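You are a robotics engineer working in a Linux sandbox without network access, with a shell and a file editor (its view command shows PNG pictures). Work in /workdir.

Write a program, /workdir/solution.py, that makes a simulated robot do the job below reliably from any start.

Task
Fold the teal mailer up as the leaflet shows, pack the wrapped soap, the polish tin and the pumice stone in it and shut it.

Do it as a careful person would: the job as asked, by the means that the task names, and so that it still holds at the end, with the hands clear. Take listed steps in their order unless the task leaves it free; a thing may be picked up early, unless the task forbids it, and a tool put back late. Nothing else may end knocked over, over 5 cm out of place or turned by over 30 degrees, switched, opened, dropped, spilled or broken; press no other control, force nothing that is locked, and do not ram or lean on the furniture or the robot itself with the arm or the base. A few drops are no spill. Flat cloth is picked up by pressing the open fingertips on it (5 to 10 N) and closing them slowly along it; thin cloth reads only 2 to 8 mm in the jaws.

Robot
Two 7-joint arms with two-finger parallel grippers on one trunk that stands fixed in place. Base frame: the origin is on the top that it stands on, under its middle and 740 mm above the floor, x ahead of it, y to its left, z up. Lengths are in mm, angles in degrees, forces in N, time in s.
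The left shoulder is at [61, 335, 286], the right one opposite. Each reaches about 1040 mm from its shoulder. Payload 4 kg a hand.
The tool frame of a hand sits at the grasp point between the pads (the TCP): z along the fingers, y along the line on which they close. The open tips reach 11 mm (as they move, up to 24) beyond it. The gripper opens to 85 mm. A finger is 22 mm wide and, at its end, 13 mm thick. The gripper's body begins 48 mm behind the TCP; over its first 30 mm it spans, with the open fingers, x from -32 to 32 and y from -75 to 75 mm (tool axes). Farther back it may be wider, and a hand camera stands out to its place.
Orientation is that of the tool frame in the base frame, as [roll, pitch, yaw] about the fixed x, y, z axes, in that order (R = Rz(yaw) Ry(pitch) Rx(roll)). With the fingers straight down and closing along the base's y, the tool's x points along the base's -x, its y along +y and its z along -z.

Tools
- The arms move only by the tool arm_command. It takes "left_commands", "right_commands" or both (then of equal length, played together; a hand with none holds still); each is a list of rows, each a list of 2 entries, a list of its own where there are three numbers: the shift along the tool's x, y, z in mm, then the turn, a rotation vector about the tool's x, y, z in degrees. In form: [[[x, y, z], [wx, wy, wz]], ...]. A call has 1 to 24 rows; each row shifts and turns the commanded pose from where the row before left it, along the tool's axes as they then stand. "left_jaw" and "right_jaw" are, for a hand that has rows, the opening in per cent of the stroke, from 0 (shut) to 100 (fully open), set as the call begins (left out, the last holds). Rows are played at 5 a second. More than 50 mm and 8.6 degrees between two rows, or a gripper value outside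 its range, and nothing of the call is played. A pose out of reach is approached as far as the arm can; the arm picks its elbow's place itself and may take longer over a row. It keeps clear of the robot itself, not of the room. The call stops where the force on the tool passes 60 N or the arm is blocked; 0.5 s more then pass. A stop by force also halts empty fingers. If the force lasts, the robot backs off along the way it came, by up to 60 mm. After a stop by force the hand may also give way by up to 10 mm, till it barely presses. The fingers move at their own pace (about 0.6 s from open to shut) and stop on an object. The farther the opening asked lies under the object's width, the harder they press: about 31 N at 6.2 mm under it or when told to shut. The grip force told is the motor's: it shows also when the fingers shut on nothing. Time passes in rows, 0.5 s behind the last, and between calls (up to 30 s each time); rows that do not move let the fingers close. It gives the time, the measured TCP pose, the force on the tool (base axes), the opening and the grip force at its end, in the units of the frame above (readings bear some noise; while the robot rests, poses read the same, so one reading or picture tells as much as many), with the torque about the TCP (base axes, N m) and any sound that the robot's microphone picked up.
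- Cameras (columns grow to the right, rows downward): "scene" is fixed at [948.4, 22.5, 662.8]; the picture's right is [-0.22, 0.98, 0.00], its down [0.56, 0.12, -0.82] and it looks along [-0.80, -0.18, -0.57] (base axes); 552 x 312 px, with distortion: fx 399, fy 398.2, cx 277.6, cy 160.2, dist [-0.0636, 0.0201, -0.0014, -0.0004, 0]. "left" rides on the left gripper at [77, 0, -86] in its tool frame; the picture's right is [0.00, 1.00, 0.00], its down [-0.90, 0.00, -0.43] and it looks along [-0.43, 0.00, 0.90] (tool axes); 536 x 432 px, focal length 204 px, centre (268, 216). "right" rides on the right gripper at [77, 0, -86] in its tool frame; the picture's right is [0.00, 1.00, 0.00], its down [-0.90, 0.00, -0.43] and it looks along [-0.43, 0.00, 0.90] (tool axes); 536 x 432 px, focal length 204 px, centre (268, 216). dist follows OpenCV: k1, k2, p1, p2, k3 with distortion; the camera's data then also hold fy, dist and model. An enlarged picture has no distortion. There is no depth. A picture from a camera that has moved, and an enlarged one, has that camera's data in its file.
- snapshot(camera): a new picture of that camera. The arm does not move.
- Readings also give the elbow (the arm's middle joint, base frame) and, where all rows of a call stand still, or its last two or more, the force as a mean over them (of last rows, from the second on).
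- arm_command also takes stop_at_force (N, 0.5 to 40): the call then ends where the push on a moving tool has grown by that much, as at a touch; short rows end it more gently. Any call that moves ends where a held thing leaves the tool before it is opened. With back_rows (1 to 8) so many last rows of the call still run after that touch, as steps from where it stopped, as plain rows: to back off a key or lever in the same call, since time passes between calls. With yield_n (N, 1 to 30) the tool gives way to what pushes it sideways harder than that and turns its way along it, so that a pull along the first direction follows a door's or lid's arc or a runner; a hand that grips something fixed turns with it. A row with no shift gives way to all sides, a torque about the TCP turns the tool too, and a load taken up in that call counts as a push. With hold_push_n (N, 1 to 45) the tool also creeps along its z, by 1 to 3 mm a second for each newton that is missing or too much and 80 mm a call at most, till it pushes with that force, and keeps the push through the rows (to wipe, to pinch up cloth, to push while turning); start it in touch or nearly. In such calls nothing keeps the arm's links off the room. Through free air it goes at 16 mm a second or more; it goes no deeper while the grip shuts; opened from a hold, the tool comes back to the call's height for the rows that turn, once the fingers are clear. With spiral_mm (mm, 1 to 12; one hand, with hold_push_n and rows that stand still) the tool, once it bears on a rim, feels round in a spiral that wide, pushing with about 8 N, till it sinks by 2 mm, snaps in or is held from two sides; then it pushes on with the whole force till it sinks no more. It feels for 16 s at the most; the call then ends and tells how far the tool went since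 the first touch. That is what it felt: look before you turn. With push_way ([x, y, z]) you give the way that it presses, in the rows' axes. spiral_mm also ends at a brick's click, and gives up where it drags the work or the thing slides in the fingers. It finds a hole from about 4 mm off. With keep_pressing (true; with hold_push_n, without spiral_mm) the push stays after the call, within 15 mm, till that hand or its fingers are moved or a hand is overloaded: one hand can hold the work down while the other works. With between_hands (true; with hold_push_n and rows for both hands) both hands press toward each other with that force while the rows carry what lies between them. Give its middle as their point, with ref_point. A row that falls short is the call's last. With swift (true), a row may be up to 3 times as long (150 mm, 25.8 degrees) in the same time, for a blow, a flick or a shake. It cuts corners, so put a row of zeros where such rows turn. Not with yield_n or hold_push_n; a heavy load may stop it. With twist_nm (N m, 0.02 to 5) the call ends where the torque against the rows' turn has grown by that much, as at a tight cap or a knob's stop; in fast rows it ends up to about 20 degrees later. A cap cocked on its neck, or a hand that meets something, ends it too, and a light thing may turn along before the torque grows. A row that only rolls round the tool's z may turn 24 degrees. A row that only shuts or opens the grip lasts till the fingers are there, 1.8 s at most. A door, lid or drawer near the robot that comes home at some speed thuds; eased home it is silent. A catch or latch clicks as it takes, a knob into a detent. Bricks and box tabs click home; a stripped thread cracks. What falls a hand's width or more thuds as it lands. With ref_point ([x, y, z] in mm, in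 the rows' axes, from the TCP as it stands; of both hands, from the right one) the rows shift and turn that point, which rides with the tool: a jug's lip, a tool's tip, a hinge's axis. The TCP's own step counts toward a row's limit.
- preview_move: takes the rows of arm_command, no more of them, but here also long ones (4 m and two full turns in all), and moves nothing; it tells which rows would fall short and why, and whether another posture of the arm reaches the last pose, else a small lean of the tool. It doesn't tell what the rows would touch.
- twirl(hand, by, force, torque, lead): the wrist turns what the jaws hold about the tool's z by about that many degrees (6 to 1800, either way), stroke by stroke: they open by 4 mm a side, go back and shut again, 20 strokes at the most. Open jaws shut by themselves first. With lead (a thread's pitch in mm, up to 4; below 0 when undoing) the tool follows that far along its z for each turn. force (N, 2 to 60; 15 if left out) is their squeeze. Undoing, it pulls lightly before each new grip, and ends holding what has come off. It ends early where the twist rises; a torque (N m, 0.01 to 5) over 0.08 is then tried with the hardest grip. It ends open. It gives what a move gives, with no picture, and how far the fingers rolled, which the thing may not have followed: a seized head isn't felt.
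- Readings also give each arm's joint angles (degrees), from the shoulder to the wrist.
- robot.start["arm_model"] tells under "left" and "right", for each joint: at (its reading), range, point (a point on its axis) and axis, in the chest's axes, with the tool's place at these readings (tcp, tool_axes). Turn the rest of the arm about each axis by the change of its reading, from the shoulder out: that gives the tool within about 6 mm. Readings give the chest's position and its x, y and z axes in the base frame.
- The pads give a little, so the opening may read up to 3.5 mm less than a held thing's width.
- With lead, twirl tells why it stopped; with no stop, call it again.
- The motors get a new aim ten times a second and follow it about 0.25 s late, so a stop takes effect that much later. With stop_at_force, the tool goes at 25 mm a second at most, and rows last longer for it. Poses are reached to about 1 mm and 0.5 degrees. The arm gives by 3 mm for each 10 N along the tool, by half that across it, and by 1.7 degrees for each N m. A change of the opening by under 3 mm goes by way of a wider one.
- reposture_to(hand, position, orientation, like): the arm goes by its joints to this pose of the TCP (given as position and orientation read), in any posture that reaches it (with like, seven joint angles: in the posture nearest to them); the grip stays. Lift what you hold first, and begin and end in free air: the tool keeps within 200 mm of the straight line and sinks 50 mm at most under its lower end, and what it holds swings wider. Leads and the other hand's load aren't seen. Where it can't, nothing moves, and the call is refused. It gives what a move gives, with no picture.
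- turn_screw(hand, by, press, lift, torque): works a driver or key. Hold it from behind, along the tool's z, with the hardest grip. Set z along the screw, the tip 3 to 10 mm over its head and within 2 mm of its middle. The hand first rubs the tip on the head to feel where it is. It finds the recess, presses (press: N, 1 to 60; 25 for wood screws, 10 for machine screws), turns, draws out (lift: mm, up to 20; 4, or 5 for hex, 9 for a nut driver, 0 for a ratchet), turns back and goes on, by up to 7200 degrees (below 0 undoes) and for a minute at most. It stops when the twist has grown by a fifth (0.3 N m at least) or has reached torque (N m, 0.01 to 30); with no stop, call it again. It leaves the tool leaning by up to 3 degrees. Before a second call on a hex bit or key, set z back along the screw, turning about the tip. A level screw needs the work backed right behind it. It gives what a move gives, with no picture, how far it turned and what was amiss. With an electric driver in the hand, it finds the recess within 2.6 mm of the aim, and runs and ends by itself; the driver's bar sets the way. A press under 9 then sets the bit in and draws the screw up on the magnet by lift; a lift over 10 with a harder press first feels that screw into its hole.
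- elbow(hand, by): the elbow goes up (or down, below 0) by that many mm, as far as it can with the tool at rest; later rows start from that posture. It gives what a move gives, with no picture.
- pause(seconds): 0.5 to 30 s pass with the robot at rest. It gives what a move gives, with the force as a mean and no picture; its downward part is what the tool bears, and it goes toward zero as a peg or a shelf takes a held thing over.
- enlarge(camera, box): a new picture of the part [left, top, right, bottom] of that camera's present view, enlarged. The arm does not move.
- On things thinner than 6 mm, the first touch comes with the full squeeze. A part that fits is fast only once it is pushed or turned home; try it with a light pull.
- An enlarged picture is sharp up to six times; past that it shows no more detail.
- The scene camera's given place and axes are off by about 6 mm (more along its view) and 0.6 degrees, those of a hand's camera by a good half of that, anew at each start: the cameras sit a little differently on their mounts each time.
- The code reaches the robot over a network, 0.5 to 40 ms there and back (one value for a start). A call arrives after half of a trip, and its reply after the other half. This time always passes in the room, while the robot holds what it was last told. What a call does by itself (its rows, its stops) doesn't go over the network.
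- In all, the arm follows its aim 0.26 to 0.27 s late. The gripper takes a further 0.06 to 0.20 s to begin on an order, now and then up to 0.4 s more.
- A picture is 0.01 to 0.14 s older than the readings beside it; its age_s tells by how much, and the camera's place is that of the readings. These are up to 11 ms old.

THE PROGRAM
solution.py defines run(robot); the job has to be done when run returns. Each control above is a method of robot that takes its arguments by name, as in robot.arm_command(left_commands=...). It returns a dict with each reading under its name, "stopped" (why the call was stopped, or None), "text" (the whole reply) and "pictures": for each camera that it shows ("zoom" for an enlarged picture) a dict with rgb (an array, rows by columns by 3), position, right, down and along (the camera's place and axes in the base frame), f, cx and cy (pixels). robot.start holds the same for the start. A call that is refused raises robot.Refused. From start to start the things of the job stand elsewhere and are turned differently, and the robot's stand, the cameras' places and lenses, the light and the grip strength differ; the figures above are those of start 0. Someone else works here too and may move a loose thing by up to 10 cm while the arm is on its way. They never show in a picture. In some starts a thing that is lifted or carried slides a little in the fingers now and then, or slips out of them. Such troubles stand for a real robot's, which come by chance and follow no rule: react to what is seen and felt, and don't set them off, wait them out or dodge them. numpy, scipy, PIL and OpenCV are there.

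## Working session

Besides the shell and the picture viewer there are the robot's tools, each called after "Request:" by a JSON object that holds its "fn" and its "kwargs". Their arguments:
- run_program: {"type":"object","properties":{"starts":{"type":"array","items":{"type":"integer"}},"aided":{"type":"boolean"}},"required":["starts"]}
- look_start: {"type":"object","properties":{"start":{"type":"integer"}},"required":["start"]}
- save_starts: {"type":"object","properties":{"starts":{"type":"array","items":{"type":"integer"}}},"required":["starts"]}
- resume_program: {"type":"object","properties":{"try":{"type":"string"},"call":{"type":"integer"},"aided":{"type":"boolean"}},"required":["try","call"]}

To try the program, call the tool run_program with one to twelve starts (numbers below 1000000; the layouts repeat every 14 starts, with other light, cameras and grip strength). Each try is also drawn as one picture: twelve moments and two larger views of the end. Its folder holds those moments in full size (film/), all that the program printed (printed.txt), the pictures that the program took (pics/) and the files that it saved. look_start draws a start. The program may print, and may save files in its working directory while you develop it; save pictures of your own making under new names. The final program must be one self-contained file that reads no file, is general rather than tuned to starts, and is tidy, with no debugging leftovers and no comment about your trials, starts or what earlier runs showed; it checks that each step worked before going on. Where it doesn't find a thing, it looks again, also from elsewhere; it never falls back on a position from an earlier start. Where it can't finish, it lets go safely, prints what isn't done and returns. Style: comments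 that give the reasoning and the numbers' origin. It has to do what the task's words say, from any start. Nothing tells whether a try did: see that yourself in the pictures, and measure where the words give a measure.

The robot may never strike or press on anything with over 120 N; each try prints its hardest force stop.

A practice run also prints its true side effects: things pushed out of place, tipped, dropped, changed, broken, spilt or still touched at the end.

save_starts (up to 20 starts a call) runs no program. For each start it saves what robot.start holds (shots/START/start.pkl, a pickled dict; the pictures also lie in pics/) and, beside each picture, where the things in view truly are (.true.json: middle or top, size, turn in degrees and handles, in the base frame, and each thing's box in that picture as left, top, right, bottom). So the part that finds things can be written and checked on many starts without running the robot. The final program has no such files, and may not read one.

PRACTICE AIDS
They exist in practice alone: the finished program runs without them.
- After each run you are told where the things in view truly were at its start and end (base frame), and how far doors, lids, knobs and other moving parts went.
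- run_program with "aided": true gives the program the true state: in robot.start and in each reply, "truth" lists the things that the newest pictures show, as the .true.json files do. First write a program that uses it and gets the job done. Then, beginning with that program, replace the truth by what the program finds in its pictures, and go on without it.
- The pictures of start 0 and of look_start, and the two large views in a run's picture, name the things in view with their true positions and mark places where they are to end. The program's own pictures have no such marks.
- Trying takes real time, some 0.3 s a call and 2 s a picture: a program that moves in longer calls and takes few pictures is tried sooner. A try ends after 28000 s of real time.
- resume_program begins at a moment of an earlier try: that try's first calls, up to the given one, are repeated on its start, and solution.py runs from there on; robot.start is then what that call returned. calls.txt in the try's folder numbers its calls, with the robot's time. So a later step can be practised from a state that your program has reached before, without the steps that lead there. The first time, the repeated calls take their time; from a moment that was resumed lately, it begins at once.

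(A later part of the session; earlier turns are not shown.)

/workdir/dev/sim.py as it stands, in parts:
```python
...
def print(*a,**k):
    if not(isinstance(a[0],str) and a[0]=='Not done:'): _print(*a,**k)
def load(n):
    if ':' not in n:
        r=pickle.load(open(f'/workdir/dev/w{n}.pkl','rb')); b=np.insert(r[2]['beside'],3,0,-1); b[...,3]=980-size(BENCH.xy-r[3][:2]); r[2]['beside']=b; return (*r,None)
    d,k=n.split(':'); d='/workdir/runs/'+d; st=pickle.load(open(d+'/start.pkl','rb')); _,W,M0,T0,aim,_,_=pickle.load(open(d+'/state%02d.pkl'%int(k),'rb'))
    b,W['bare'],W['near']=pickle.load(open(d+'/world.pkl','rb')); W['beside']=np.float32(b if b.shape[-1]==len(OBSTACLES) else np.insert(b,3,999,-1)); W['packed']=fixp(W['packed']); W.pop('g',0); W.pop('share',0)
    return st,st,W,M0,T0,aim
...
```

Request:
{"fn": "run_program", "kwargs": {"starts": [86,87,88,89,90,92,94,97], "aided": true}}

```text
start 86: the program ran to its end; ended at 2014 s after 1432 calls; force stops 0; side effects: none; picture: runs/090_start86/film.png
truly, at the start (base frame, mm): teal mailer middle [203.0, -388.0, 2.0], turned 98.0 degrees; wrapped soap middle [284.0, -67.0, 9.0], turned 178.0 degrees; teal mailer inside top [199.0, -388.0, 3.0], turned 98.0 degrees; polish tin middle [112.0, -52.0, 9.0], turned -25.0 degrees; pumice stone middle [38.0, -148.0, 9.0], turned -81.0 degrees; teal mailer left front ear middle [306.0, -499.0, 2.0], turned to -0.0 degrees (shut 90.0, open 0.0); teal mailer front wall middle [289.0, -375.0, 2.0], turned to 0.0 degrees (shut 90.0, open 0.0); teal mailer left outer wall middle [222.0, -520.0, 2.0], turned to -0.0 degrees (shut 90.0, open 0.0); teal mailer left wall top middle [227.0, -554.0, 2.0], turned to 0.0 degrees (shut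 90.0, open 0.0); teal mailer left inner wall middle [232.0, -587.0, 2.0], turned to 0.0 degrees (shut 90.0, open 0.0); tall peg middle [225.0, -738.0, 59.0], turned 90.0 degrees; ball finial middle [298.0, -738.0, 17.0], turned 90.0 degrees; teal mailer left back ear middle [136.0, -524.0, 2.0], turned to 0.0 degrees (shut 90.0, open 0.0); teal mailer right front ear middle [270.0, -252.0, 2.0], turned to -0.0 degrees (shut 90.0, open 0.0); teal mailer back wall middle [117.0, -400.0, 2.0], turned to -0.0 degrees (shut 90.0, open 0.0); tall peg middle [160.0, -738.0, 59.0], turned 90.0 degrees
truly, at the end (base frame, mm): tall peg middle [225.0, -795.0, 59.0], turned 90.0 degrees; tall peg middle [160.0, -795.0, 59.0], turned 90.0 degrees; tall peg middle [225.0, -738.0, 59.0], turned 90.0 degrees; tall peg middle [160.0, -738.0, 59.0], turned 90.0 degrees; cutlery pot middle [62.0, -772.0, 48.0], turned 90.0 degrees; ball finial middle [298.0, -798.0, 17.0], turned 90.0 degrees; ball finial middle [298.0, -738.0, 17.0], turned 90.0 degrees; brass thumb nut middle [295.0, 215.0, 18.0], turned 90.0 degrees; drainer frame middle [225.0, -1000.0, 20.0], turned 90.0 degrees; clamp bar middle [232.0, 123.0, 14.0], turned 90.0 degrees; cloth rail middle [70.0, -1000.0, 19.0], turned 90.0 degrees; teal mailer right wall top middle [250.0, -67.0, 63.0], turned to 82.2 degrees (shut 90.0, open 0.0); anode seal middle [230.0, 215.0, 16.0], turned 90.0 degrees; teal mailer right outer wall middle [250.0, -63.0, 32.0], turned to 89.6 degrees (shut 90.0, open 0.0); heating element middle [153.0, 97.0, 68.0], turned 89.0 degrees; heating element middle [155.0, 160.0, 68.0], turned 90.0 degrees
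truly, parts that move: teal mailer left front ear turns from 90 (shut) to 0 (open) degrees: -0 at the start, -25.2 to 162.1 on the way, 89.5 at the end; teal mailer front wall turns from 90 (shut) to 0 (open) degrees: 0 at the start, 0 to 145.5 on the way, 89.1 at the end; teal mailer left outer wall turns from 90 (shut) to 0 (open) degrees: -0 at the start, -0.3 to 90.4 on the way, 89.6 at the end; teal mailer left wall top turns from 90 (shut) to 0 (open) degrees: 0 at the start, -0.1 to 90.1 on the way, 87.1 at the end; teal mailer left inner wall turns from 90 (shut) to 0 (open) degrees: 0 at the start, -0.2 to 100.1 on the way, 92.2 at the end; teal mailer left back ear turns from 90 (shut) to 0 (open) degrees: 0 at the start, -27.8 to 165.6 on the way, 89.5 at the end; teal mailer right front ear turns from 90 (shut) to 0 (open) degrees: -0 at the start, -25.2 to 166.5 on the way, 89.5 at the end; teal mailer back wall turns from 90 (shut) to 0 (open) degrees: -0 at the start, -0 to 147.9 on the way, 91.3 at the end
Could not fold the first front ear: the mailer is not to be made out
Could not roll the first side wall: the mailer does not come to rest at a good place
calls 1432 pics 266 t 2014 cpu 399

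start 87: the program ran to its end; ended at 1105 s after 907 calls; force stops 0; side effects: none; picture: runs/090_start87/film.png
truly, at the start (base frame, mm): teal mailer middle [266.0, -64.0, 2.0], turned 79.0 degrees; wrapped soap middle [292.0, 239.0, 9.0], turned -12.0 degrees; teal mailer inside top [263.0, -63.0, 3.0], turned 79.0 degrees; polish tin middle [206.0, 323.0, 9.0], turned -16.0 degrees; pumice stone middle [157.0, 201.0, 9.0], turned 19.0 degrees; teal mailer right front ear middle [375.0, 42.0, 2.0], turned to -0.0 degrees (shut 90.0, open 0.0); teal mailer right outer wall middle [292.0, 67.0, 2.0], turned to 0.0 degrees (shut 90.0, open 0.0); teal mailer right wall top middle [299.0, 100.0, 2.0], turned to 0.0 degrees (shut 90.0, open 0.0); teal mailer front wall middle [352.0, -81.0, 2.0], turned to -0.0 degrees (shut 90.0, open 0.0); teal mailer right inner wall middle [306.0, 133.0, 2.0], turned to 0.0 degrees (shut 90.0, open 0.0); teal mailer right back ear middle [207.0, 75.0, 2.0], turned to 0.0 degrees (shut 90.0, open 0.0); teal mailer back wall middle [181.0, -47.0, 2.0], turned to -0.0 degrees (shut 90.0, open 0.0); brass thumb nut middle [295.0, 515.0, 18.0], turned 90.0 degrees; teal mailer left front ear middle [326.0, -203.0, 2.0], turned to -0.0 degrees (shut 90.0, open 0.0); terminal cap middle [295.0, 450.0, 13.0], turned 90.0 degrees; terminal cap middle [295.0, 395.0, 13.0], turned 90.0 degrees
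truly, at the end (base frame, mm): teal mailer middle [218.0, -1.0, 2.0], turned 59.0 degrees; wrapped soap middle [242.0, 46.0, 12.0], turned 149.0 degrees; teal mailer inside top [215.0, 1.0, 3.0], turned 59.0 degrees; polish tin middle [186.0, -40.0, 12.0], turned -133.0 degrees; pumice stone middle [215.0, 3.0, 12.0], turned 150.0 degrees; terminal cap middle [295.0, 450.0, 13.0], turned 90.0 degrees; terminal cap middle [295.0, 395.0, 13.0], turned 90.0 degrees; brass thumb nut middle [295.0, 515.0, 18.0], turned 90.0 degrees; clamp bar middle [232.0, 423.0, 14.0], turned 90.0 degrees; anode seal middle [230.0, 515.0, 16.0], turned 90.0 degrees; heating element middle [155.0, 395.0, 68.0], turned 90.0 degrees; heating element middle [155.0, 460.0, 68.0], turned 90.0 degrees; heater flange middle [235.0, 645.0, 94.0], turned 90.0 degrees; teal mailer front wall middle [268.0, -30.0, 32.0], turned to 89.1 degrees (shut 90.0, open 0.0); teal mailer tuck flap middle [265.0, -29.0, 31.0], turned to 88.4 degrees (shut 90.0, open 0.0); ball finial middle [298.0, -438.0, 17.0], turned 90.0 degrees
truly, parts that move: teal mailer right front ear turns from 90 (shut) to 0 (open) degrees: -0 at the start, -53.8 to 165.8 on the way, 89.5 at the end; teal mailer right outer wall turns from 90 (shut) to 0 (open) degrees: 0 at the start, -0.1 to 90.5 on the way, 89.6 at the end; teal mailer right wall top turns from 90 (shut) to 0 (open) degrees: 0 at the start, -0.4 to 84.1 on the way, 82.2 at the end; teal mailer front wall turns from 90 (shut) to 0 (open) degrees: -0 at the start, -0 to 153.5 on the way, 89.1 at the end; teal mailer right inner wall turns from 90 (shut) to 0 (open) degrees: 0 at the start, 0 to 111.3 on the way, 97 at the end; teal mailer right back ear turns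 from 90 (shut) to 0 (open) degrees: 0 at the start, -23.8 to 163.6 on the way, 89.5 at the end; teal mailer back wall turns from 90 (shut) to 0 (open) degrees: -0 at the start, -0.1 to 154 on the way, 91.3 at the end; teal mailer left front ear turns from 90 (shut) to 0 (open) degrees: -0 at the start, -53.8 to 165 on the way, 89.5 at the end
Could not pack the wrapped soap: the mailer is not to be made out
calls 907 pics 161 t 1105 cpu 99

start 88: the program ran to its end; ended at 999 s after 748 calls; force stops 0; side effects: none; picture: runs/090_start88/film.png
truly, at the start (base frame, mm): teal mailer middle [242.0, -51.0, 2.0], turned 87.0 degrees; wrapped soap middle [254.0, 326.0, 9.0], turned -8.0 degrees; teal mailer inside top [238.0, -51.0, 3.0], turned 87.0 degrees; polish tin middle [112.0, 192.0, 9.0], turned 178.0 degrees; pumice stone middle [16.0, 200.0, 9.0], turned -90.0 degrees; terminal cap middle [345.0, 445.0, 13.0], turned 90.0 degrees; heating element middle [205.0, 445.0, 68.0], turned 90.0 degrees; terminal cap middle [345.0, 500.0, 13.0], turned 90.0 degrees; clamp bar middle [282.0, 473.0, 14.0], turned 90.0 degrees; heating element middle [205.0, 510.0, 68.0], turned 90.0 degrees; teal mailer front wall middle [329.0, -56.0, 2.0], turned to 0.0 degrees (shut 90.0, open 0.0); teal mailer right front ear middle [334.0, 69.0, 2.0], turned to -0.0 degrees (shut 90.0, open 0.0); brass thumb nut middle [345.0, 565.0, 18.0], turned 90.0 degrees; rod thermostat middle [120.0, 475.0, 79.0], turned 90.0 degrees; teal mailer right outer wall middle [248.0, 83.0, 2.0], turned to -0.0 degrees (shut 90.0, open 0.0); anode seal middle [280.0, 565.0, 16.0], turned 90.0 degrees
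truly, at the end (base frame, mm): terminal cap middle [345.0, 445.0, 13.0], turned 90.0 degrees; terminal cap middle [345.0, 500.0, 13.0], turned 90.0 degrees; heating element middle [205.0, 445.0, 68.0], turned 90.0 degrees; clamp bar middle [282.0, 473.0, 14.0], turned 90.0 degrees; brass thumb nut middle [345.0, 565.0, 18.0], turned 90.0 degrees; heating element middle [205.0, 510.0, 68.0], turned 90.0 degrees; anode seal middle [280.0, 565.0, 16.0], turned 90.0 degrees; rod thermostat middle [120.0, 475.0, 79.0], turned 90.0 degrees; teal mailer left wall top middle [315.0, -21.0, 63.0], turned to 85.7 degrees (shut 90.0, open 0.0); heater flange middle [285.0, 695.0, 94.0], turned 90.0 degrees; teal mailer left outer wall middle [317.0, -24.0, 32.0], turned to 89.6 degrees (shut 90.0, open 0.0); ball finial middle [348.0, -388.0, 17.0], turned 90.0 degrees; teal mailer left front ear middle [337.0, 1.0, 31.0], turned to 89.7 degrees (shut 90.0, open 0.0); anode rod middle [125.0, 560.0, 60.0], turned 90.0 degrees; teal mailer left inner wall middle [312.0, -19.0, 33.0], turned to 93.6 degrees (shut 90.0, open 0.0); teal mailer left lid wing middle [307.0, -14.0, 38.0], turned to 96.0 degrees (shut 90.0, open 0.0)
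truly, parts that move: teal mailer front wall turns from 90 (shut) to 0 (open) degrees: 0 at the start, 0 to 150.9 on the way, 88.7 at the end; teal mailer right front ear turns from 90 (shut) to 0 (open) degrees: -0 at the start, -44 to 162.2 on the way, 89.5 at the end; teal mailer right outer wall turns from 90 (shut) to 0 (open) degrees: -0 at the start, -0.1 to 90.4 on the way, 89.6 at the end; teal mailer left front ear turns from 90 (shut) to 0 (open) degrees: -0 at the start, -44 to 166 on the way, 89.7 at the end; teal mailer back wall turns from 90 (shut) to 0 (open) degrees: -0 at the start, -0.1 to 150.8 on the way, 91.3 at the end; teal mailer left outer wall turns from 90 (shut) to 0 (open) degrees: -0 at the start, -0.5 to 90.5 on the way, 89.6 at the end; teal mailer right wall top turns from 90 (shut) to 0 (open) degrees: 0 at the start, -1 to 80.1 on the way, 77.8 at the end; teal mailer left back ear turns from 90 (shut) to 0 (open) degrees: 0 at the start, -17.8 to 163 on the way, 89.5 at the end
calls 748 pics 146 t 999 cpu 95

start 89: the program ran to its end; ended at 988 s after 755 calls; force stops 0; side effects: none; picture: runs/090_start89/film.png
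truly, at the start (base frame, mm): teal mailer middle [237.0, 22.0, 2.0], turned 84.0 degrees; wrapped soap middle [290.0, 308.0, 9.0], turned 90.0 degrees; teal mailer inside top [233.0, 23.0, 3.0], turned 84.0 degrees; polish tin middle [185.0, 332.0, 9.0], turned -50.0 degrees; pumice stone middle [4.0, 232.0, 9.0], turned -155.0 degrees; brass thumb nut middle [345.0, 565.0, 18.0], turned 90.0 degrees; terminal cap middle [345.0, 500.0, 13.0], turned 90.0 degrees; teal mailer front wall middle [323.0, 14.0, 2.0], turned to 0.0 degrees (shut 90.0, open 0.0); teal mailer right front ear middle [334.0, 138.0, 2.0], turned to -0.0 degrees (shut 90.0, open 0.0); heater flange middle [285.0, 695.0, 94.0], turned 90.0 degrees; terminal cap middle [345.0, 445.0, 13.0], turned 90.0 degrees; anode seal middle [280.0, 565.0, 16.0], turned 90.0 degrees; clamp bar middle [282.0, 473.0, 14.0], turned 90.0 degrees; teal mailer right outer wall middle [250.0, 156.0, 2.0], turned to -0.0 degrees (shut 90.0, open 0.0); teal mailer right wall top middle [253.0, 189.0, 2.0], turned to 0.0 degrees (shut 90.0, open 0.0); teal mailer left front ear middle [310.0, -110.0, 2.0], turned to -0.0 degrees (shut 90.0, open 0.0)
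truly, at the end (base frame, mm): tall peg middle [275.0, -445.0, 59.0], turned 90.0 degrees; ball finial middle [348.0, -448.0, 17.0], turned 90.0 degrees; tall peg middle [275.0, -388.0, 59.0], turned 90.0 degrees; ball finial middle [348.0, -388.0, 17.0], turned 90.0 degrees; tall peg middle [210.0, -388.0, 59.0], turned 90.0 degrees; drainer frame middle [275.0, -650.0, 20.0], turned 90.0 degrees; terminal cap middle [345.0, 445.0, 13.0], turned 90.0 degrees; heating element middle [205.0, 445.0, 68.0], turned 90.0 degrees; cutlery pot middle [112.0, -422.0, 48.0], turned 90.0 degrees; teal mailer right wall top middle [180.0, 36.0, 63.0], turned to 77.3 degrees (shut 90.0, open 0.0); teal mailer front wall middle [279.0, -22.0, 32.0], turned to 89.1 degrees (shut 90.0, open 0.0); clamp bar middle [282.0, 473.0, 14.0], turned 90.0 degrees; terminal cap middle [345.0, 500.0, 13.0], turned 90.0 degrees; teal mailer tuck flap middle [277.0, -24.0, 31.0], turned to 88.5 degrees (shut 90.0, open 0.0); cloth rail middle [120.0, -650.0, 19.0], turned 90.0 degrees; teal mailer right inner wall middle [182.0, 33.0, 34.0], turned to 101.8 degrees (shut 90.0, open 0.0)
truly, parts that move: teal mailer front wall turns from 90 (shut) to 0 (open) degrees: 0 at the start, 0 to 147.1 on the way, 89.1 at the end; teal mailer right front ear turns from 90 (shut) to 0 (open) degrees: -0 at the start, -28.1 to 160.6 on the way, 89.5 at the end; teal mailer right outer wall turns from 90 (shut) to 0 (open) degrees: -0 at the start, -0.1 to 90.4 on the way, 89.7 at the end; teal mailer right wall top turns from 90 (shut) to 0 (open) degrees: 0 at the start, -0.6 to 80.5 on the way, 77.3 at the end; teal mailer left front ear turns from 90 (shut) to 0 (open) degrees: -0 at the start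, -28.1 to 161.7 on the way, 89.5 at the end; teal mailer left inner wall turns from 90 (shut) to 0 (open) degrees: 0 at the start, -0.8 to 131.9 on the way, 100.5 at the end; teal mailer left wall top turns from 90 (shut) to 0 (open) degrees: 0 at the start, -0.4 to 80.8 on the way, 78.7 at the end; teal mailer back wall turns from 90 (shut) to 0 (open) degrees: -0 at the start, -0 to 154.3 on the way, 91.3 at the end
calls 755 pics 146 t 988 cpu 104

start 90: the program ran to its end; ended at 1189 s after 892 calls; force stops 0; side effects: none; picture: runs/090_start90/film.png
truly, at the start (base frame, mm): teal mailer middle [164.0, -127.0, 2.0], turned 28.0 degrees; wrapped soap middle [297.0, 61.0, 9.0], turned -5.0 degrees; teal mailer inside top [162.0, -123.0, 3.0], turned 28.0 degrees; polish tin middle [125.0, 204.0, 9.0], turned -70.0 degrees; pumice stone middle [248.0, 161.0, 9.0], turned -140.0 degrees; heating element middle [388.0, 170.0, 68.0], turned 45.0 degrees; heating element middle [434.0, 216.0, 68.0], turned 45.0 degrees; rod thermostat middle [350.0, 252.0, 79.0], turned 45.0 degrees; anode rod middle [413.0, 308.0, 60.0], turned 45.0 degrees; clamp bar middle [463.0, 136.0, 14.0], turned 45.0 degrees; anode seal middle [526.0, 202.0, 16.0], turned 45.0 degrees; terminal cap middle [487.0, 71.0, 13.0], turned 45.0 degrees; terminal cap middle [526.0, 110.0, 13.0], turned 45.0 degrees; brass thumb nut middle [572.0, 156.0, 18.0], turned 45.0 degrees; heater flange middle [622.0, 291.0, 94.0], turned 45.0 degrees; teal mailer right inner wall middle [342.0, -34.0, 2.0], turned to 0.0 degrees (shut 90.0, open 0.0)
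truly, at the end (base frame, mm): rod thermostat middle [350.0, 252.0, 79.0], turned 45.0 degrees; anode rod middle [413.0, 308.0, 60.0], turned 45.0 degrees; heating element middle [434.0, 216.0, 68.0], turned 45.0 degrees; heating element middle [388.0, 170.0, 68.0], turned 45.0 degrees; heater flange middle [622.0, 291.0, 94.0], turned 45.0 degrees; heater flange leaflet middle [357.0, 555.0, 133.0], turned 45.0 degrees; anode seal middle [526.0, 202.0, 16.0], turned 45.0 degrees; clamp bar middle [463.0, 136.0, 14.0], turned 45.0 degrees; brass thumb nut middle [572.0, 156.0, 18.0], turned 45.0 degrees; teal mailer right wall top middle [360.0, -63.0, 63.0], turned to 84.8 degrees (shut 90.0, open 0.0); teal mailer right front ear middle [342.0, -92.0, 32.0], turned to 89.7 degrees (shut 90.0, open 0.0); terminal cap middle [526.0, 110.0, 13.0], turned 45.0 degrees; teal mailer right outer wall middle [363.0, -65.0, 32.0], turned to 89.6 degrees (shut 90.0, open 0.0); teal mailer right inner wall middle [357.0, -61.0, 33.0], turned to 94.5 degrees (shut 90.0, open 0.0); teal mailer right lid wing middle [351.0, -57.0, 38.0], turned to 96.5 degrees (shut 90.0, open 0.0); terminal cap middle [487.0, 71.0, 13.0], turned 45.0 degrees
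truly, parts that move: teal mailer right inner wall turns from 90 (shut) to 0 (open) degrees: 0 at the start, 0 to 125.3 on the way, 94.5 at the end; teal mailer right outer wall turns from 90 (shut) to 0 (open) degrees: -0 at the start, -0.1 to 90.5 on the way, 89.6 at the end; teal mailer right wall top turns from 90 (shut) to 0 (open) degrees: 0 at the start, -0.2 to 87.9 on the way, 84.8 at the end; teal mailer right front ear turns from 90 (shut) to 0 (open) degrees: -0 at the start, -48.8 to 169 on the way, 89.7 at the end; teal mailer right back ear turns from 90 (shut) to 0 (open) degrees: 0 at the start, -24.3 to 161.8 on the way, 89.5 at the end; teal mailer front wall turns from 90 (shut) to 0 (open) degrees: 0 at the start, 0 to 152.1 on the way, 86.3 at the end; teal mailer back wall turns from 90 (shut) to 0 (open) degrees: -0 at the start, -0 to 154.1 on the way, 91.3 at the end; teal mailer right lid wing turns from 90 (shut) to 0 (open) degrees: 0 at the start, 0 to 172 on the way, 96.5 at the end
calls 892 pics 164 t 1189 cpu 131

start 92: the program ran to its end; ended at 1127 s after 889 calls; force stops 0; side effects: none; picture: runs/090_start92/film.png
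truly, at the start (base frame, mm): teal mailer middle [213.0, -69.0, 2.0], turned 106.0 degrees; wrapped soap middle [300.0, 222.0, 9.0], turned -36.0 degrees; teal mailer inside top [209.0, -70.0, 3.0], turned 106.0 degrees; polish tin middle [181.0, 285.0, 9.0], turned 132.0 degrees; pumice stone middle [47.0, 163.0, 9.0], turned -20.0 degrees; terminal cap middle [295.0, 395.0, 13.0], turned 90.0 degrees; terminal cap middle [295.0, 450.0, 13.0], turned 90.0 degrees; teal mailer front wall middle [296.0, -44.0, 2.0], turned to 0.0 degrees (shut 90.0, open 0.0); brass thumb nut middle [295.0, 515.0, 18.0], turned 90.0 degrees; clamp bar middle [232.0, 423.0, 14.0], turned 90.0 degrees; teal mailer right front ear middle [260.0, 75.0, 2.0], turned to -0.0 degrees (shut 90.0, open 0.0); teal mailer left front ear middle [330.0, -164.0, 2.0], turned to -0.0 degrees (shut 90.0, open 0.0); anode seal middle [230.0, 515.0, 16.0], turned 90.0 degrees; teal mailer right outer wall middle [175.0, 60.0, 2.0], turned to -0.0 degrees (shut 90.0, open 0.0); teal mailer left outer wall middle [251.0, -197.0, 2.0], turned to -0.0 degrees (shut 90.0, open 0.0); teal mailer right wall top middle [166.0, 93.0, 2.0], turned to 0.0 degrees (shut 90.0, open 0.0)
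truly, at the end (base frame, mm): teal mailer middle [279.0, -25.0, 2.0], turned 91.0 degrees; tall peg middle [225.0, -495.0, 59.0], turned 90.0 degrees; ball finial middle [298.0, -498.0, 17.0], turned 90.0 degrees; tall peg middle [225.0, -438.0, 59.0], turned 90.0 degrees; ball finial middle [298.0, -438.0, 17.0], turned 90.0 degrees; brass thumb nut middle [295.0, 515.0, 18.0], turned 90.0 degrees; tall peg middle [160.0, -495.0, 59.0], turned 90.0 degrees; heater flange middle [235.0, 645.0, 94.0], turned 90.0 degrees; terminal cap middle [295.0, 450.0, 13.0], turned 90.0 degrees; tall peg middle [160.0, -438.0, 59.0], turned 90.0 degrees; anode seal middle [230.0, 515.0, 16.0], turned 90.0 degrees; terminal cap middle [295.0, 395.0, 13.0], turned 90.0 degrees; drainer frame middle [225.0, -700.0, 20.0], turned 90.0 degrees; clamp bar middle [232.0, 423.0, 14.0], turned 90.0 degrees; heating element middle [155.0, 460.0, 68.0], turned 90.0 degrees; heating element middle [155.0, 395.0, 68.0], turned 90.0 degrees
truly, parts that move: teal mailer front wall turns from 90 (shut) to 0 (open) degrees: 0 at the start, 0 to 151.2 on the way, 90.4 at the end; teal mailer right front ear turns from 90 (shut) to 0 (open) degrees: -0 at the start, -45.1 to 164.1 on the way, 89.5 at the end; teal mailer left front ear turns from 90 (shut) to 0 (open) degrees: -0 at the start, -45.1 to 165.7 on the way, 89.7 at the end; teal mailer right outer wall turns from 90 (shut) to 0 (open) degrees: -0 at the start, -0.4 to 90.5 on the way, 89.7 at the end; teal mailer left outer wall turns from 90 (shut) to 0 (open) degrees: -0 at the start, -0.1 to 90.5 on the way, 89.7 at the end; teal mailer right wall top turns from 90 (shut) to 0 (open) degrees: 0 at the start, -0.6 to 81.3 on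 the way, 77.7 at the end; teal mailer left inner wall turns from 90 (shut) to 0 (open) degrees: 0 at the start, 0 to 134 on the way, 101.1 at the end; teal mailer left wall top turns from 90 (shut) to 0 (open) degrees: 0 at the start, -0.2 to 81.1 on the way, 78.1 at the end
Could not push the wrapped soap aside: the mailer is not to be made out
Could not shut the lid: it did not hold
calls 889 pics 158 t 1127 cpu 85

start 94: the program ran to its end; ended at 1078 s after 842 calls; force stops 1, the hardest at 60 N; side effects: none; picture: runs/090_start94/film.png
truly, at the start (base frame, mm): teal mailer middle [224.0, -34.0, 2.0], turned 100.0 degrees; wrapped soap middle [282.0, 247.0, 9.0], turned 126.0 degrees; teal mailer inside top [220.0, -35.0, 3.0], turned 100.0 degrees; polish tin middle [162.0, 271.0, 9.0], turned 180.0 degrees; pumice stone middle [54.0, 202.0, 9.0], turned 158.0 degrees; heater flange middle [235.0, 645.0, 94.0], turned 90.0 degrees; teal mailer front wall middle [309.0, -18.0, 2.0], turned to 0.0 degrees (shut 90.0, open 0.0); brass thumb nut middle [295.0, 515.0, 18.0], turned 90.0 degrees; teal mailer right front ear middle [285.0, 105.0, 2.0], turned to -0.0 degrees (shut 90.0, open 0.0); teal mailer left front ear middle [331.0, -141.0, 2.0], turned to -0.0 degrees (shut 90.0, open 0.0); anode seal middle [230.0, 515.0, 16.0], turned 90.0 degrees; terminal cap middle [295.0, 450.0, 13.0], turned 90.0 degrees; teal mailer right outer wall middle [200.0, 98.0, 2.0], turned to -0.0 degrees (shut 90.0, open 0.0); teal mailer left outer wall middle [248.0, -166.0, 2.0], turned to -0.0 degrees (shut 90.0, open 0.0); terminal cap middle [295.0, 395.0, 13.0], turned 90.0 degrees; teal mailer right wall top middle [193.0,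 131.0, 2.0], turned to 0.0 degrees (shut 90.0, open 0.0)
truly, at the end (base frame, mm): brass thumb nut middle [295.0, 515.0, 18.0], turned 90.0 degrees; terminal cap middle [295.0, 450.0, 13.0], turned 90.0 degrees; heater flange middle [235.0, 645.0, 94.0], turned 90.0 degrees; anode seal middle [230.0, 515.0, 16.0], turned 90.0 degrees; terminal cap middle [295.0, 395.0, 13.0], turned 90.0 degrees; heating element middle [155.0, 460.0, 68.0], turned 90.0 degrees; clamp bar middle [232.0, 423.0, 14.0], turned 90.0 degrees; heating element middle [155.0, 395.0, 68.0], turned 90.0 degrees; teal mailer left wall top middle [283.0, -68.0, 63.0], turned to 81.4 degrees (shut 90.0, open 0.0); teal mailer left front ear middle [314.0, -59.0, 31.0], turned to 89.7 degrees (shut 90.0, open 0.0); teal mailer left outer wall middle [284.0, -71.0, 32.0], turned to 89.6 degrees (shut 90.0, open 0.0); teal mailer left inner wall middle [282.0, -64.0, 34.0], turned to 97.9 degrees (shut 90.0, open 0.0); teal mailer left lid wing middle [279.0, -57.0, 38.0], turned to 96.7 degrees (shut 90.0, open 0.0); rod thermostat middle [70.0, 425.0, 79.0], turned 90.0 degrees; anode rod middle [75.0, 510.0, 60.0], turned 90.0 degrees; ball finial middle [298.0, -438.0, 17.0], turned 90.0 degrees
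truly, parts that move: teal mailer front wall turns from 90 (shut) to 0 (open) degrees: 0 at the start, -0.1 to 155.3 on the way, 89.1 at the end; teal mailer right front ear turns from 90 (shut) to 0 (open) degrees: -0 at the start, -59.5 to 163.2 on the way, 89.5 at the end; teal mailer left front ear turns from 90 (shut) to 0 (open) degrees: -0 at the start, -59.5 to 165.1 on the way, 89.7 at the end; teal mailer right outer wall turns from 90 (shut) to 0 (open) degrees: -0 at the start, -0.1 to 90.5 on the way, 89.6 at the end; teal mailer left outer wall turns from 90 (shut) to 0 (open) degrees: -0 at the start, -0.1 to 90.5 on the way, 89.6 at the end; teal mailer right wall top turns from 90 (shut) to 0 (open) degrees: 0 at the start, -0.6 to 82.8 on the way, 79.3 at the end; teal mailer left inner wall turns from 90 (shut) to 0 (open) degrees: 0 at the start, 0 to 110.4 on the way, 97.9 at the end; teal mailer left wall top turns from 90 (shut) to 0 (open) degrees: 0 at the start, 0 to 90 on the way, 81.4 at the end
Could not lift the front wall: stopped in row 3 (left hand): the force on the tool passed its limit at 60 N (the readings are from after the stop); the commanded pose is now the measured one
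calls 842 pics 151 t 1078 cpu 88

start 97: the program ran to its end; ended at 557 s after 683 calls; force stops 0; side effects: none; picture: runs/090_start97/film.png
truly, at the start (base frame, mm): teal mailer middle [270.0, -368.0, 2.0], turned 90.0 degrees; wrapped soap middle [262.0, -21.0, 9.0], turned -108.0 degrees; teal mailer inside top [266.0, -368.0, 3.0], turned 90.0 degrees; polish tin middle [148.0, 0.0, 9.0], turned -111.0 degrees; pumice stone middle [49.0, -110.0, 9.0], turned 4.0 degrees; teal mailer left front ear middle [356.0, -493.0, 2.0], turned to -0.0 degrees (shut 90.0, open 0.0); teal mailer front wall middle [357.0, -368.0, 2.0], turned to -0.0 degrees (shut 90.0, open 0.0); teal mailer left wall top middle [270.0, -536.0, 2.0], turned to 0.0 degrees (shut 90.0, open 0.0); teal mailer left outer wall middle [270.0, -502.0, 2.0], turned to -0.0 degrees (shut 90.0, open 0.0); teal mailer left inner wall middle [270.0, -570.0, 2.0], turned to 0.0 degrees (shut 90.0, open 0.0); ball finial middle [298.0, -738.0, 17.0], turned 90.0 degrees; teal mailer right front ear middle [356.0, -244.0, 2.0], turned to -0.0 degrees (shut 90.0, open 0.0); tall peg middle [225.0, -738.0, 59.0], turned 90.0 degrees; teal mailer left back ear middle [184.0, -493.0, 2.0], turned to 0.0 degrees (shut 90.0, open 0.0); teal mailer right inner wall middle [270.0, -167.0, 2.0], turned to 0.0 degrees (shut 90.0, open 0.0); ball finial middle [298.0, -798.0, 17.0], turned 90.0 degrees
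truly, at the end (base frame, mm): teal mailer middle [270.0, -368.0, 2.0], turned 90.0 degrees; wrapped soap middle [262.0, -21.0, 9.0], turned -108.0 degrees; teal mailer inside top [266.0, -368.0, 3.0], turned 90.0 degrees; polish tin middle [148.0, 0.0, 9.0], turned -111.0 degrees; pumice stone middle [49.0, -110.0, 9.0], turned 4.0 degrees; tall peg middle [160.0, -738.0, 59.0], turned 90.0 degrees; tall peg middle [160.0, -795.0, 59.0], turned 90.0 degrees; tall peg middle [225.0, -738.0, 59.0], turned 90.0 degrees; tall peg middle [225.0, -795.0, 59.0], turned 90.0 degrees; cutlery pot middle [62.0, -772.0, 48.0], turned 90.0 degrees; teal mailer right inner wall middle [270.0, -167.0, 2.0], turned to 0.0 degrees (shut 90.0, open 0.0); teal mailer right back ear middle [184.0, -243.0, 2.0], turned to 0.0 degrees (shut 90.0, open 0.0); teal mailer right wall top middle [270.0, -201.0, 2.0], turned to 0.0 degrees (shut 90.0, open 0.0); ball finial middle [298.0, -738.0, 17.0], turned 90.0 degrees; ball finial middle [298.0, -798.0, 17.0], turned 90.0 degrees; teal mailer right outer wall middle [270.0, -234.0, 2.0], turned to 0.0 degrees (shut 90.0, open 0.0)
truly, parts that move: teal mailer left front ear turns from 90 (shut) to 0 (open) degrees: -0 at the start, -0 to -0 on the way, -0 at the end; teal mailer front wall turns from 90 (shut) to 0 (open) degrees: -0 at the start, -0 to -0 on the way, -0 at the end; teal mailer left wall top turns from 90 (shut) to 0 (open) degrees: 0 at the start, 0 to 0 on the way, 0 at the end; teal mailer left outer wall turns from 90 (shut) to 0 (open) degrees: -0 at the start, -0 to -0 on the way, -0 at the end; teal mailer left inner wall turns from 90 (shut) to 0 (open) degrees: 0 at the start, 0 to 0 on the way, 0 at the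 end; teal mailer right front ear turns from 90 (shut) to 0 (open) degrees: -0 at the start, -0 to -0 on the way, -0 at the end; teal mailer left back ear turns from 90 (shut) to 0 (open) degrees: 0 at the start, 0 to 0 on the way, 0 at the end; teal mailer right inner wall turns from 90 (shut) to 0 (open) degrees: 0 at the start, 0 to 0 on the way, 0 at the end
Could not lift the front wall: the polish tin is not to be found
Could not lift the front wall: the polish tin is not to be found
Could not lift the front wall: the polish tin is not to be found
Could not lift the front wall: the polish tin is not to be found
Could not lift the front wall: the polish tin is not to be found
Could not lift the front wall: the polish tin is not to be found
Not done: lift the front wall, fold the front wall, raise the back wall, fold the back wall, fold the first front ear, fold the first back ear, roll the first side wall, fold the second front ear, fold the second back ear, roll the second side wall, pack the wrapped soap, push the wrapped soap aside, pack the polish tin, push the polish tin aside, pack the pumice stone, fold the first wing, fold the second wing, fold the tuck flap, shut the lid
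calls 683 pics 106 t 557 cpu 56
```

```bash
cd /workdir; ./end 090 2>&1 | cut -c1-220; W=200 ./lg 090_start97 1 2 | grep -v swing | head -40; cut -c1-160 /tmp/oA | grep -i "cpu\|could\|not done"
```

```text
090_start86 bw91 fw89 l91 lbe90 lfe90 liw92 llw96 low90 lwt87 rbe90 rfe90 riw97 rlw96 row90 rwt82 tf88 tuck [1, -54, 31] fw -57 [53, 3, 12] [-50, 4, 12] [2, 3, 12]
090_start87 bw91 fw89 l91 lbe90 lfe90 liw99 llw97 low90 lwt80 rbe90 rfe90 riw97 rlw97 row90 rwt82 tf88 tuck [0, -55, 31] fw -58 [53, 4, 12] [-50, 7, 12] [2, 5, 12]
090_start88 bw91 fw89 l91 lbe90 lfe90 liw94 llw96 low90 lwt86 rbe90 rfe90 riw101 rlw96 row90 rwt78 tf88 tuck [0, -54, 31] fw -57 [54, 8, 12] [-50, 4, 12] [1, 9, 12]
090_start89 bw91 fw89 l91 lbe90 lfe90 liw100 llw96 low90 lwt79 rbe90 rfe90 riw102 rlw96 row90 rwt77 tf88 tuck [0, -54, 31] fw -57 [48, 5, 12] [-49, 10, 12] [3, 5, 12]
090_start90 bw91 fw86 l91 lbe90 lfe90 liw102 llw97 low90 lwt76 rbe90 rfe90 riw94 rlw96 row90 rwt85 tf88 tuck [1, -54, 31] fw -58 [53, 10, 12] [-53, 7, 12] [3, 6, 12]
090_start92 bw86 fw90 l96 lbe90 lfe90 liw101 llw97 low90 lwt78 rbe90 rfe90 riw102 rlw97 row90 rwt78 tf83 tuck [0, -51, 31] fw -56 [55, 5, 12] [-52, 4, 12] [3, 4, 12]
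090_start94 bw91 fw89 l91 lbe90 lfe90 liw98 llw97 low90 lwt81 rbe90 rfe90 riw100 rlw97 row90 rwt79 tf88 tuck [0, -55, 31] fw -58 [56, 8, 12] [-49, 11, 12] [2, 12, 12]
Traceback (most recent call last):
  File "/workdir/./end", line 8, in <module>
    print(d[14:],' '.join(f'{k}{v}' for k,v in sorted(A.items())),'tuck',loc(T['teal mailer tuck flap']),'fw',loc(T['teal mailer front wall'])[1],*[loc(T[n]) for n in('wrapped soap','polish tin','pumice stone')])
                                                                             ~^^^^^^^^^^^^^^^^^^^^^^^^^
KeyError: 'teal mailer tuck flap'
=== 1 find the mailer and the goods call 0 t 0 cpu 0
4 5s unwind L[536,-88,273] F[1,0,0] w85.3 R[477,-535,248] F[0,1,0] w85.2 
9 elbow left [66,49,14,39,-11,92,-72] 
11 elbow left [66,49,14,39,-11,92,-72] 
21 elbow right [-65,20,14,90,-5,71,65] 
25 elbow left [63,49,-14,41,11,91,73] 
27 elbow left [63,49,-14,41,11,91,73] 
32 elbow right [-65,20,14,90,-5,71,65] 
37 elbow right [24,10,49,108,-8,66,-59] 
39 elbow right [24,10,49,108,-8,66,-59] 
44 elbow right [17,15,29,112,-9,56,10] 
46 elbow right [17,15,29,112,-9,56,10] 
50 elbow right [16,7,13,108,-2,65,71] 
 see wrapped soap [ -94. -241. 85.] true [262.0,-21.0,9.0] -108.0
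 see polish tin [ 399. -472. 0.] true [148.0,0.0,9.0] -111.0
 see pumice stone [-130. -465. 1.] true [49.0,-110.0,9.0] 4.0
=== 2 lift the front wall call 52 t 40 cpu 4
 plan 5.66 at [ 226.2 -474.5 90.2] right [u=40 cam=180 sid=0 for=25] hold [u=70 v=29 cam=-90 for=0 sid=30] 2.0s
53 elbow right [16,7,13,108,-2,65,71] 
57 elbow right [-4,31,23,106,-8,57,-61] 
60 elbow right [-4,31,23,106,-8,57,-60] 
64 elbow right [-47,12,35,103,-7,68,8] 
69 elbow left [68,45,17,38,-12,98,-70] 
71 elbow left [68,45,17,38,-12,98,-70] 
85 elbow right [-47,12,35,103,-7,68,8] 
89 elbow right [-17,12,25,91,-5,77,-60] 
91 elbow right [-17,12,25,91,-5,77,-60] 
FAILED the polish tin is not to be found
103 88s withdraw L[207,79,259] F[0,-1,0] w85.3 [1,1],-0.2 
104 89s withdraw R[-26,-177,300] F[0,0,0] w71.1 [1,1],-0.2 
109 elbow right [-62,30,22,76,-11,77,69] 
114 elbow left [77,46,21,37,-15,99,-68] 
116 elbow left [77,46,21,37,-15,99,-68] 
130 elbow right [-62,30,22,76,-11,77,69] 
147 elbow right [-9,-14,-15,116,-4,77,62] 
 look#149 [ 270.6 -369. 90.2] [1,1],-0.2 share 0.00 4.3s
  cpu 78 robot 692
  cpu 73 robot 652
  cpu 194 robot 739
```

```bash
cd /workdir && ls runs/090_start97 | head -30; ls runs/090_start97/pics | head -40; cat dev/v.py
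```

```text
calls.txt
film
film.png
log.txt
look0149.pkl
look0258.pkl
look0361.pkl
look0464.pkl
look0569.pkl
look0673.pkl
pics
printed.txt
solution.py
start.pkl
state02.pkl
state03.pkl
state04.pkl
state05.pkl
state06.pkl
state07.pkl
world.pkl
000_left.json
000_left.png
000_right.json
000_right.png
000_scene.json
000_scene.png
001_left.json
001_left.png
002_right.json
002_right.png
003_scene.json
003_scene.png
011_left.json
011_left.png
018_left.json
018_left.png
029_left.json
029_left.png
043_right.json
043_right.png
051_right.json
051_right.png
058_right.json
058_right.png
059_scene.json
059_scene.png
067_right.json
067_right.png
068_zoom.json
068_zoom.png
080_left.json
080_left.png
085_left.json
085_left.png
091_left.json
091_left.png
103_right.json
103_right.png
110_right.json
110_right.png
import sys; A=sys.argv[1:]; __name__='x'; exec(open('/workdir/dev/lk.py').read())
rows=[]
for n in A[1:]:
    L=load(A[0],int(n)); ims=[]
    for v in L.views[-4:]:
        im=np.uint8(v.rgb*(0.6+0.4*v.open[...,None])).copy()
        cs_,_=cv2.findContours(np.uint8(v.teal),cv2.RETR_LIST,cv2.CHAIN_APPROX_NONE); cv2.drawContours(im,cs_,-1,(255,0,0),1)
        for c in shape_of(L.M,L.folds)[1]: cv2.polylines(im,[np.int32(v.project(c[:len(c)//2]))],True,(255,255,0),1)
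        ims.append(cv2.resize(im,None,fx=432/im.shape[0],fy=432/im.shape[0]))
    rows.append(np.hstack(ims))
W=max(r.shape[1] for r in rows); cv2.imwrite('/tmp/v.png',np.vstack([np.pad(r,((0,0),(0,W-r.shape[1]),(0,0))) for r in rows])[...,::-1])
```

```bash
cd /workdir && python3 - <<'EOF'
import pickle,cv2,numpy as np
st=pickle.load(open('runs/090_start97/state02.pkl','rb'))
print(st[1]['normal'],st[1]['edge'],st[1]['tints'],st[2])
ims=[cv2.imread(f'runs/090_start97/pics/{n}.png') for n in ('000_left','000_right','011_left','018_left','029_left','043_right','051_right','058_right','059_scene')]
ims=[cv2.resize(i,(430,346)) if i is not None else np.zeros((346,430,3),np.uint8) for i in ims]
cv2.imwrite('/tmp/a.png',np.vstack([np.hstack(ims[i:i+3]) for i in (0,3,6)]))
EOF
ls dev | tr '\n' ' '
```

```text
[ 0.00872654 -0.99996192  0.        ] 704.8347410609374 {'left': array([0.00722297, 0.08427086], dtype=float32), 'right': array([0.06776398, 0.01465544], dtype=float32), 'scene': array([ 0.04919433, -0.06101798], dtype=float32)} [ 271.22242606 -369.48197767   90.2398689 ]
chk.py clicks.py dbg.py ed.py fing.py gv.py lb.py lib.py lk.py map.py maps.py off.py rect.py rolls.py sim.py st.py sv.py t1.py t10.py t11.py t12.py t13.py t14.py t15.py t16.py t17.py t18.py t19.py t2.py t20.py t21.py t22.py t23.py t24.py t3.py t4.py t5.py t6.py t7.py t8.py t9.py tail.py v.py v1.py v2.py v3.py v4.py w0.pkl w1.pkl w10.pkl w11.pkl w12.pkl w13.pkl w2.pkl w3.pkl w4.pkl w5.pkl w6.pkl w7.pkl w8.pkl w9.pkl world.py x1.py 
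```

View /tmp/a.png

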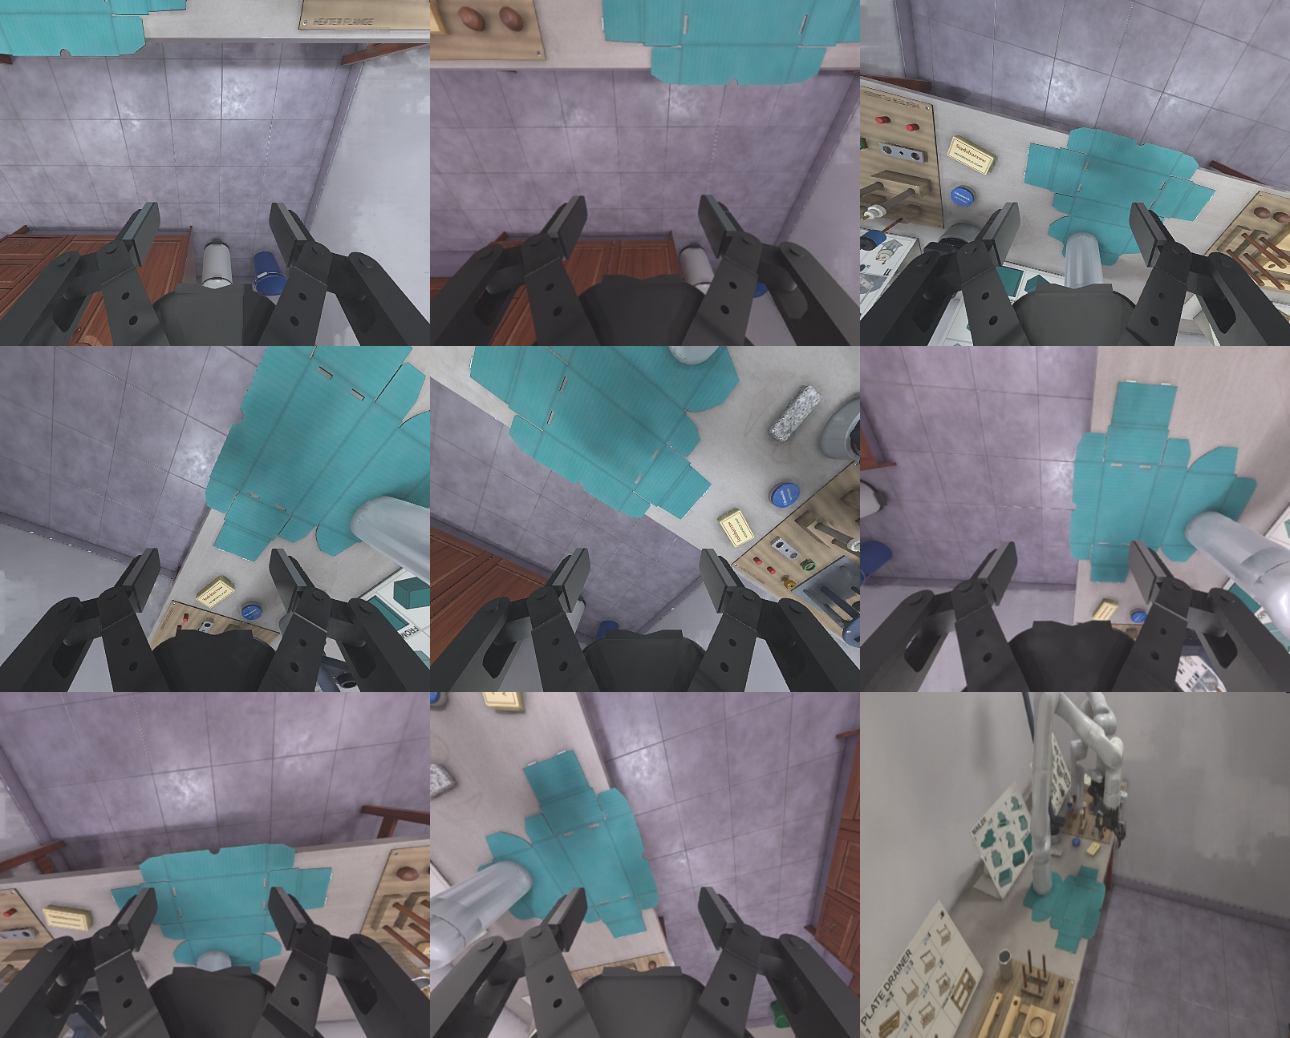

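```bash
cd /workdir && cat dev/sv.py | cut -c1-240; echo ----; cat dev/lk.py | cut -c1-240; echo; cat runs/090_start97/pics/011_left.json | head -c 600; ls -d runs/0[5-9]*_start* | wc -l; du -sh runs; df -h . | tail -1
```

```text
def run(robot):
    import time
    g=Rig(robot); w=Watch(g); raw=[]; T={t['name']:t for t in robot.start['truth']}
    snap=robot.snapshot
    class R:
        def __getattr__(s,k): return getattr(robot,k)
        def snapshot(s,camera):
            r=snap(camera=camera); raw.append((camera,r['pictures'][camera],dict(g.now,pictures=None),r.get('truth')))
            for t in r.get('truth') or []: T[t['name']]=t
            return r
    g.robot=R(); t0=time.process_time()
    try: w.survey()
    finally: pickle.dump((robot.start,raw),open('views.pkl','wb'))
    m=T['teal mailer']
    print('M',w.M.c[:2]-m['centre'][:2],round(w.M.yaw-m['yaw'],2),'edge',round(bearing(w.normal),1),round(w.edge),'views',len(w.views),'t',g.now['time'],'cpu',round(time.process_time()-t0))
    print([(n,(w.things[n].c[:2]-T[n]['centre'][:2]).round().tolist()) for n in THINGS if n in T])
----
# offline: how well do saved looks tell hypotheses apart
import sys,glob,time
src=''.join(open(f'/workdir/s/{f}.py').read() for f in ('geo','rig','eyes','plan','watch','handle','steps'))
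exec(compile(src,'/tmp/all.py','exec')); exec(open('/workdir/dev/dbg.py').read())
KEY={'front':'fw','back':'bw','lid':'l','tuck':'tf'}
for s_,c_ in((1,'r'),(-1,'l')):
    for n_,k_ in(('front ear','fe'),('back ear','be'),('outer','ow'),('top','wt'),('inner','iw'),('wing','lw')): KEY[n_,s_]=c_+k_
def load(run,n):
    d=pickle.load(open(f'/workdir/runs/{run}/look{n:04d}.pkl','rb')); st=pickle.load(open(f'/workdir/runs/{run}/start.pkl','rb'))
    g=Rig(SimpleNamespace(start=st)); views=[]
    for _,cam,pic,now,tr in d['raw']:
        g.now=now; views.append(View(cam,dict(pic,rgb=cv2.imdecode(pic['rgb'],1)),d['mounts'][cam],g.parts(cam)))
    A={''.join(w[0] for w in n[12:].split()):t['now'] for n,t in d['T'].items() if n.startswith('teal mailer ') and 'now' in t}
    t=d['T']['teal mailer']
    return SimpleNamespace(d=d,views=views,rig=g,M=Frame(*d['after'][0]),folds=d['after'][1],true={k:A.get(v,0) for k,v in KEY.items()},TM=Frame(*t['centre'][:2],t['yaw']))
def draw(views,M,folds,out,scale=1.5):
    ims=[]
    for v in views:
        im=cv2.resize(np.uint8(v.rgb*(0.6+0.4*v.open[...,None])),None,fx=scale,fy=scale)
        for c in shape_of(M,folds)[1]: cv2.polylines(im,[np.int32(v.project(c[:len(c)//2])*scale)],True,(255,255,0),1)
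        ims.append(im)
    H=max(i.shape[0] for i in ims); cv2.imwrite(out,np.hstack([np.pad(i,((0,H-i.shape[0]),(0,0),(0,0))) for i in ims])[...,::-1])
if __name__=='__main__':
    run=sys.argv[1]
    for n in map(int,sys.argv[2:]):
        L=load(run,n); print('look',n); t=time.time()
        for name in ('front','back','lid',('front ear',1),('back ear',1),('front ear',-1),('back ear',-1),('outer',1)):
            an=np.arange(-30,111,20); m=np.array([[mismatch([v],L.M,{**L.folds,name:a}) for a in an] for v in L.views]); m0=np.array([mismatch([v],L.M,L.folds) for v in L.views])
            print(f'{KEY[name]:4} true {L.true[name]:4.0f}',*(m-m0[:,None]).round(1))
        print(m0,time.time()-t); draw(L.views,L.M,L.folds,f'/tmp/l{n}.png')

{"position": [430.6, -210.7, 348.1], "right": [0.2565, -0.9665, 0.0026], "down": [-0.8736, -0.2307, 0.4285], "along": [-0.4136, -0.1122, -0.9035], "f": 203.8, "cx": 268.0, "cy": 216.0, "age_s": 0.026}96
5.1G	runs
/dev/vda        252G  6.6G   75G   9% /
```

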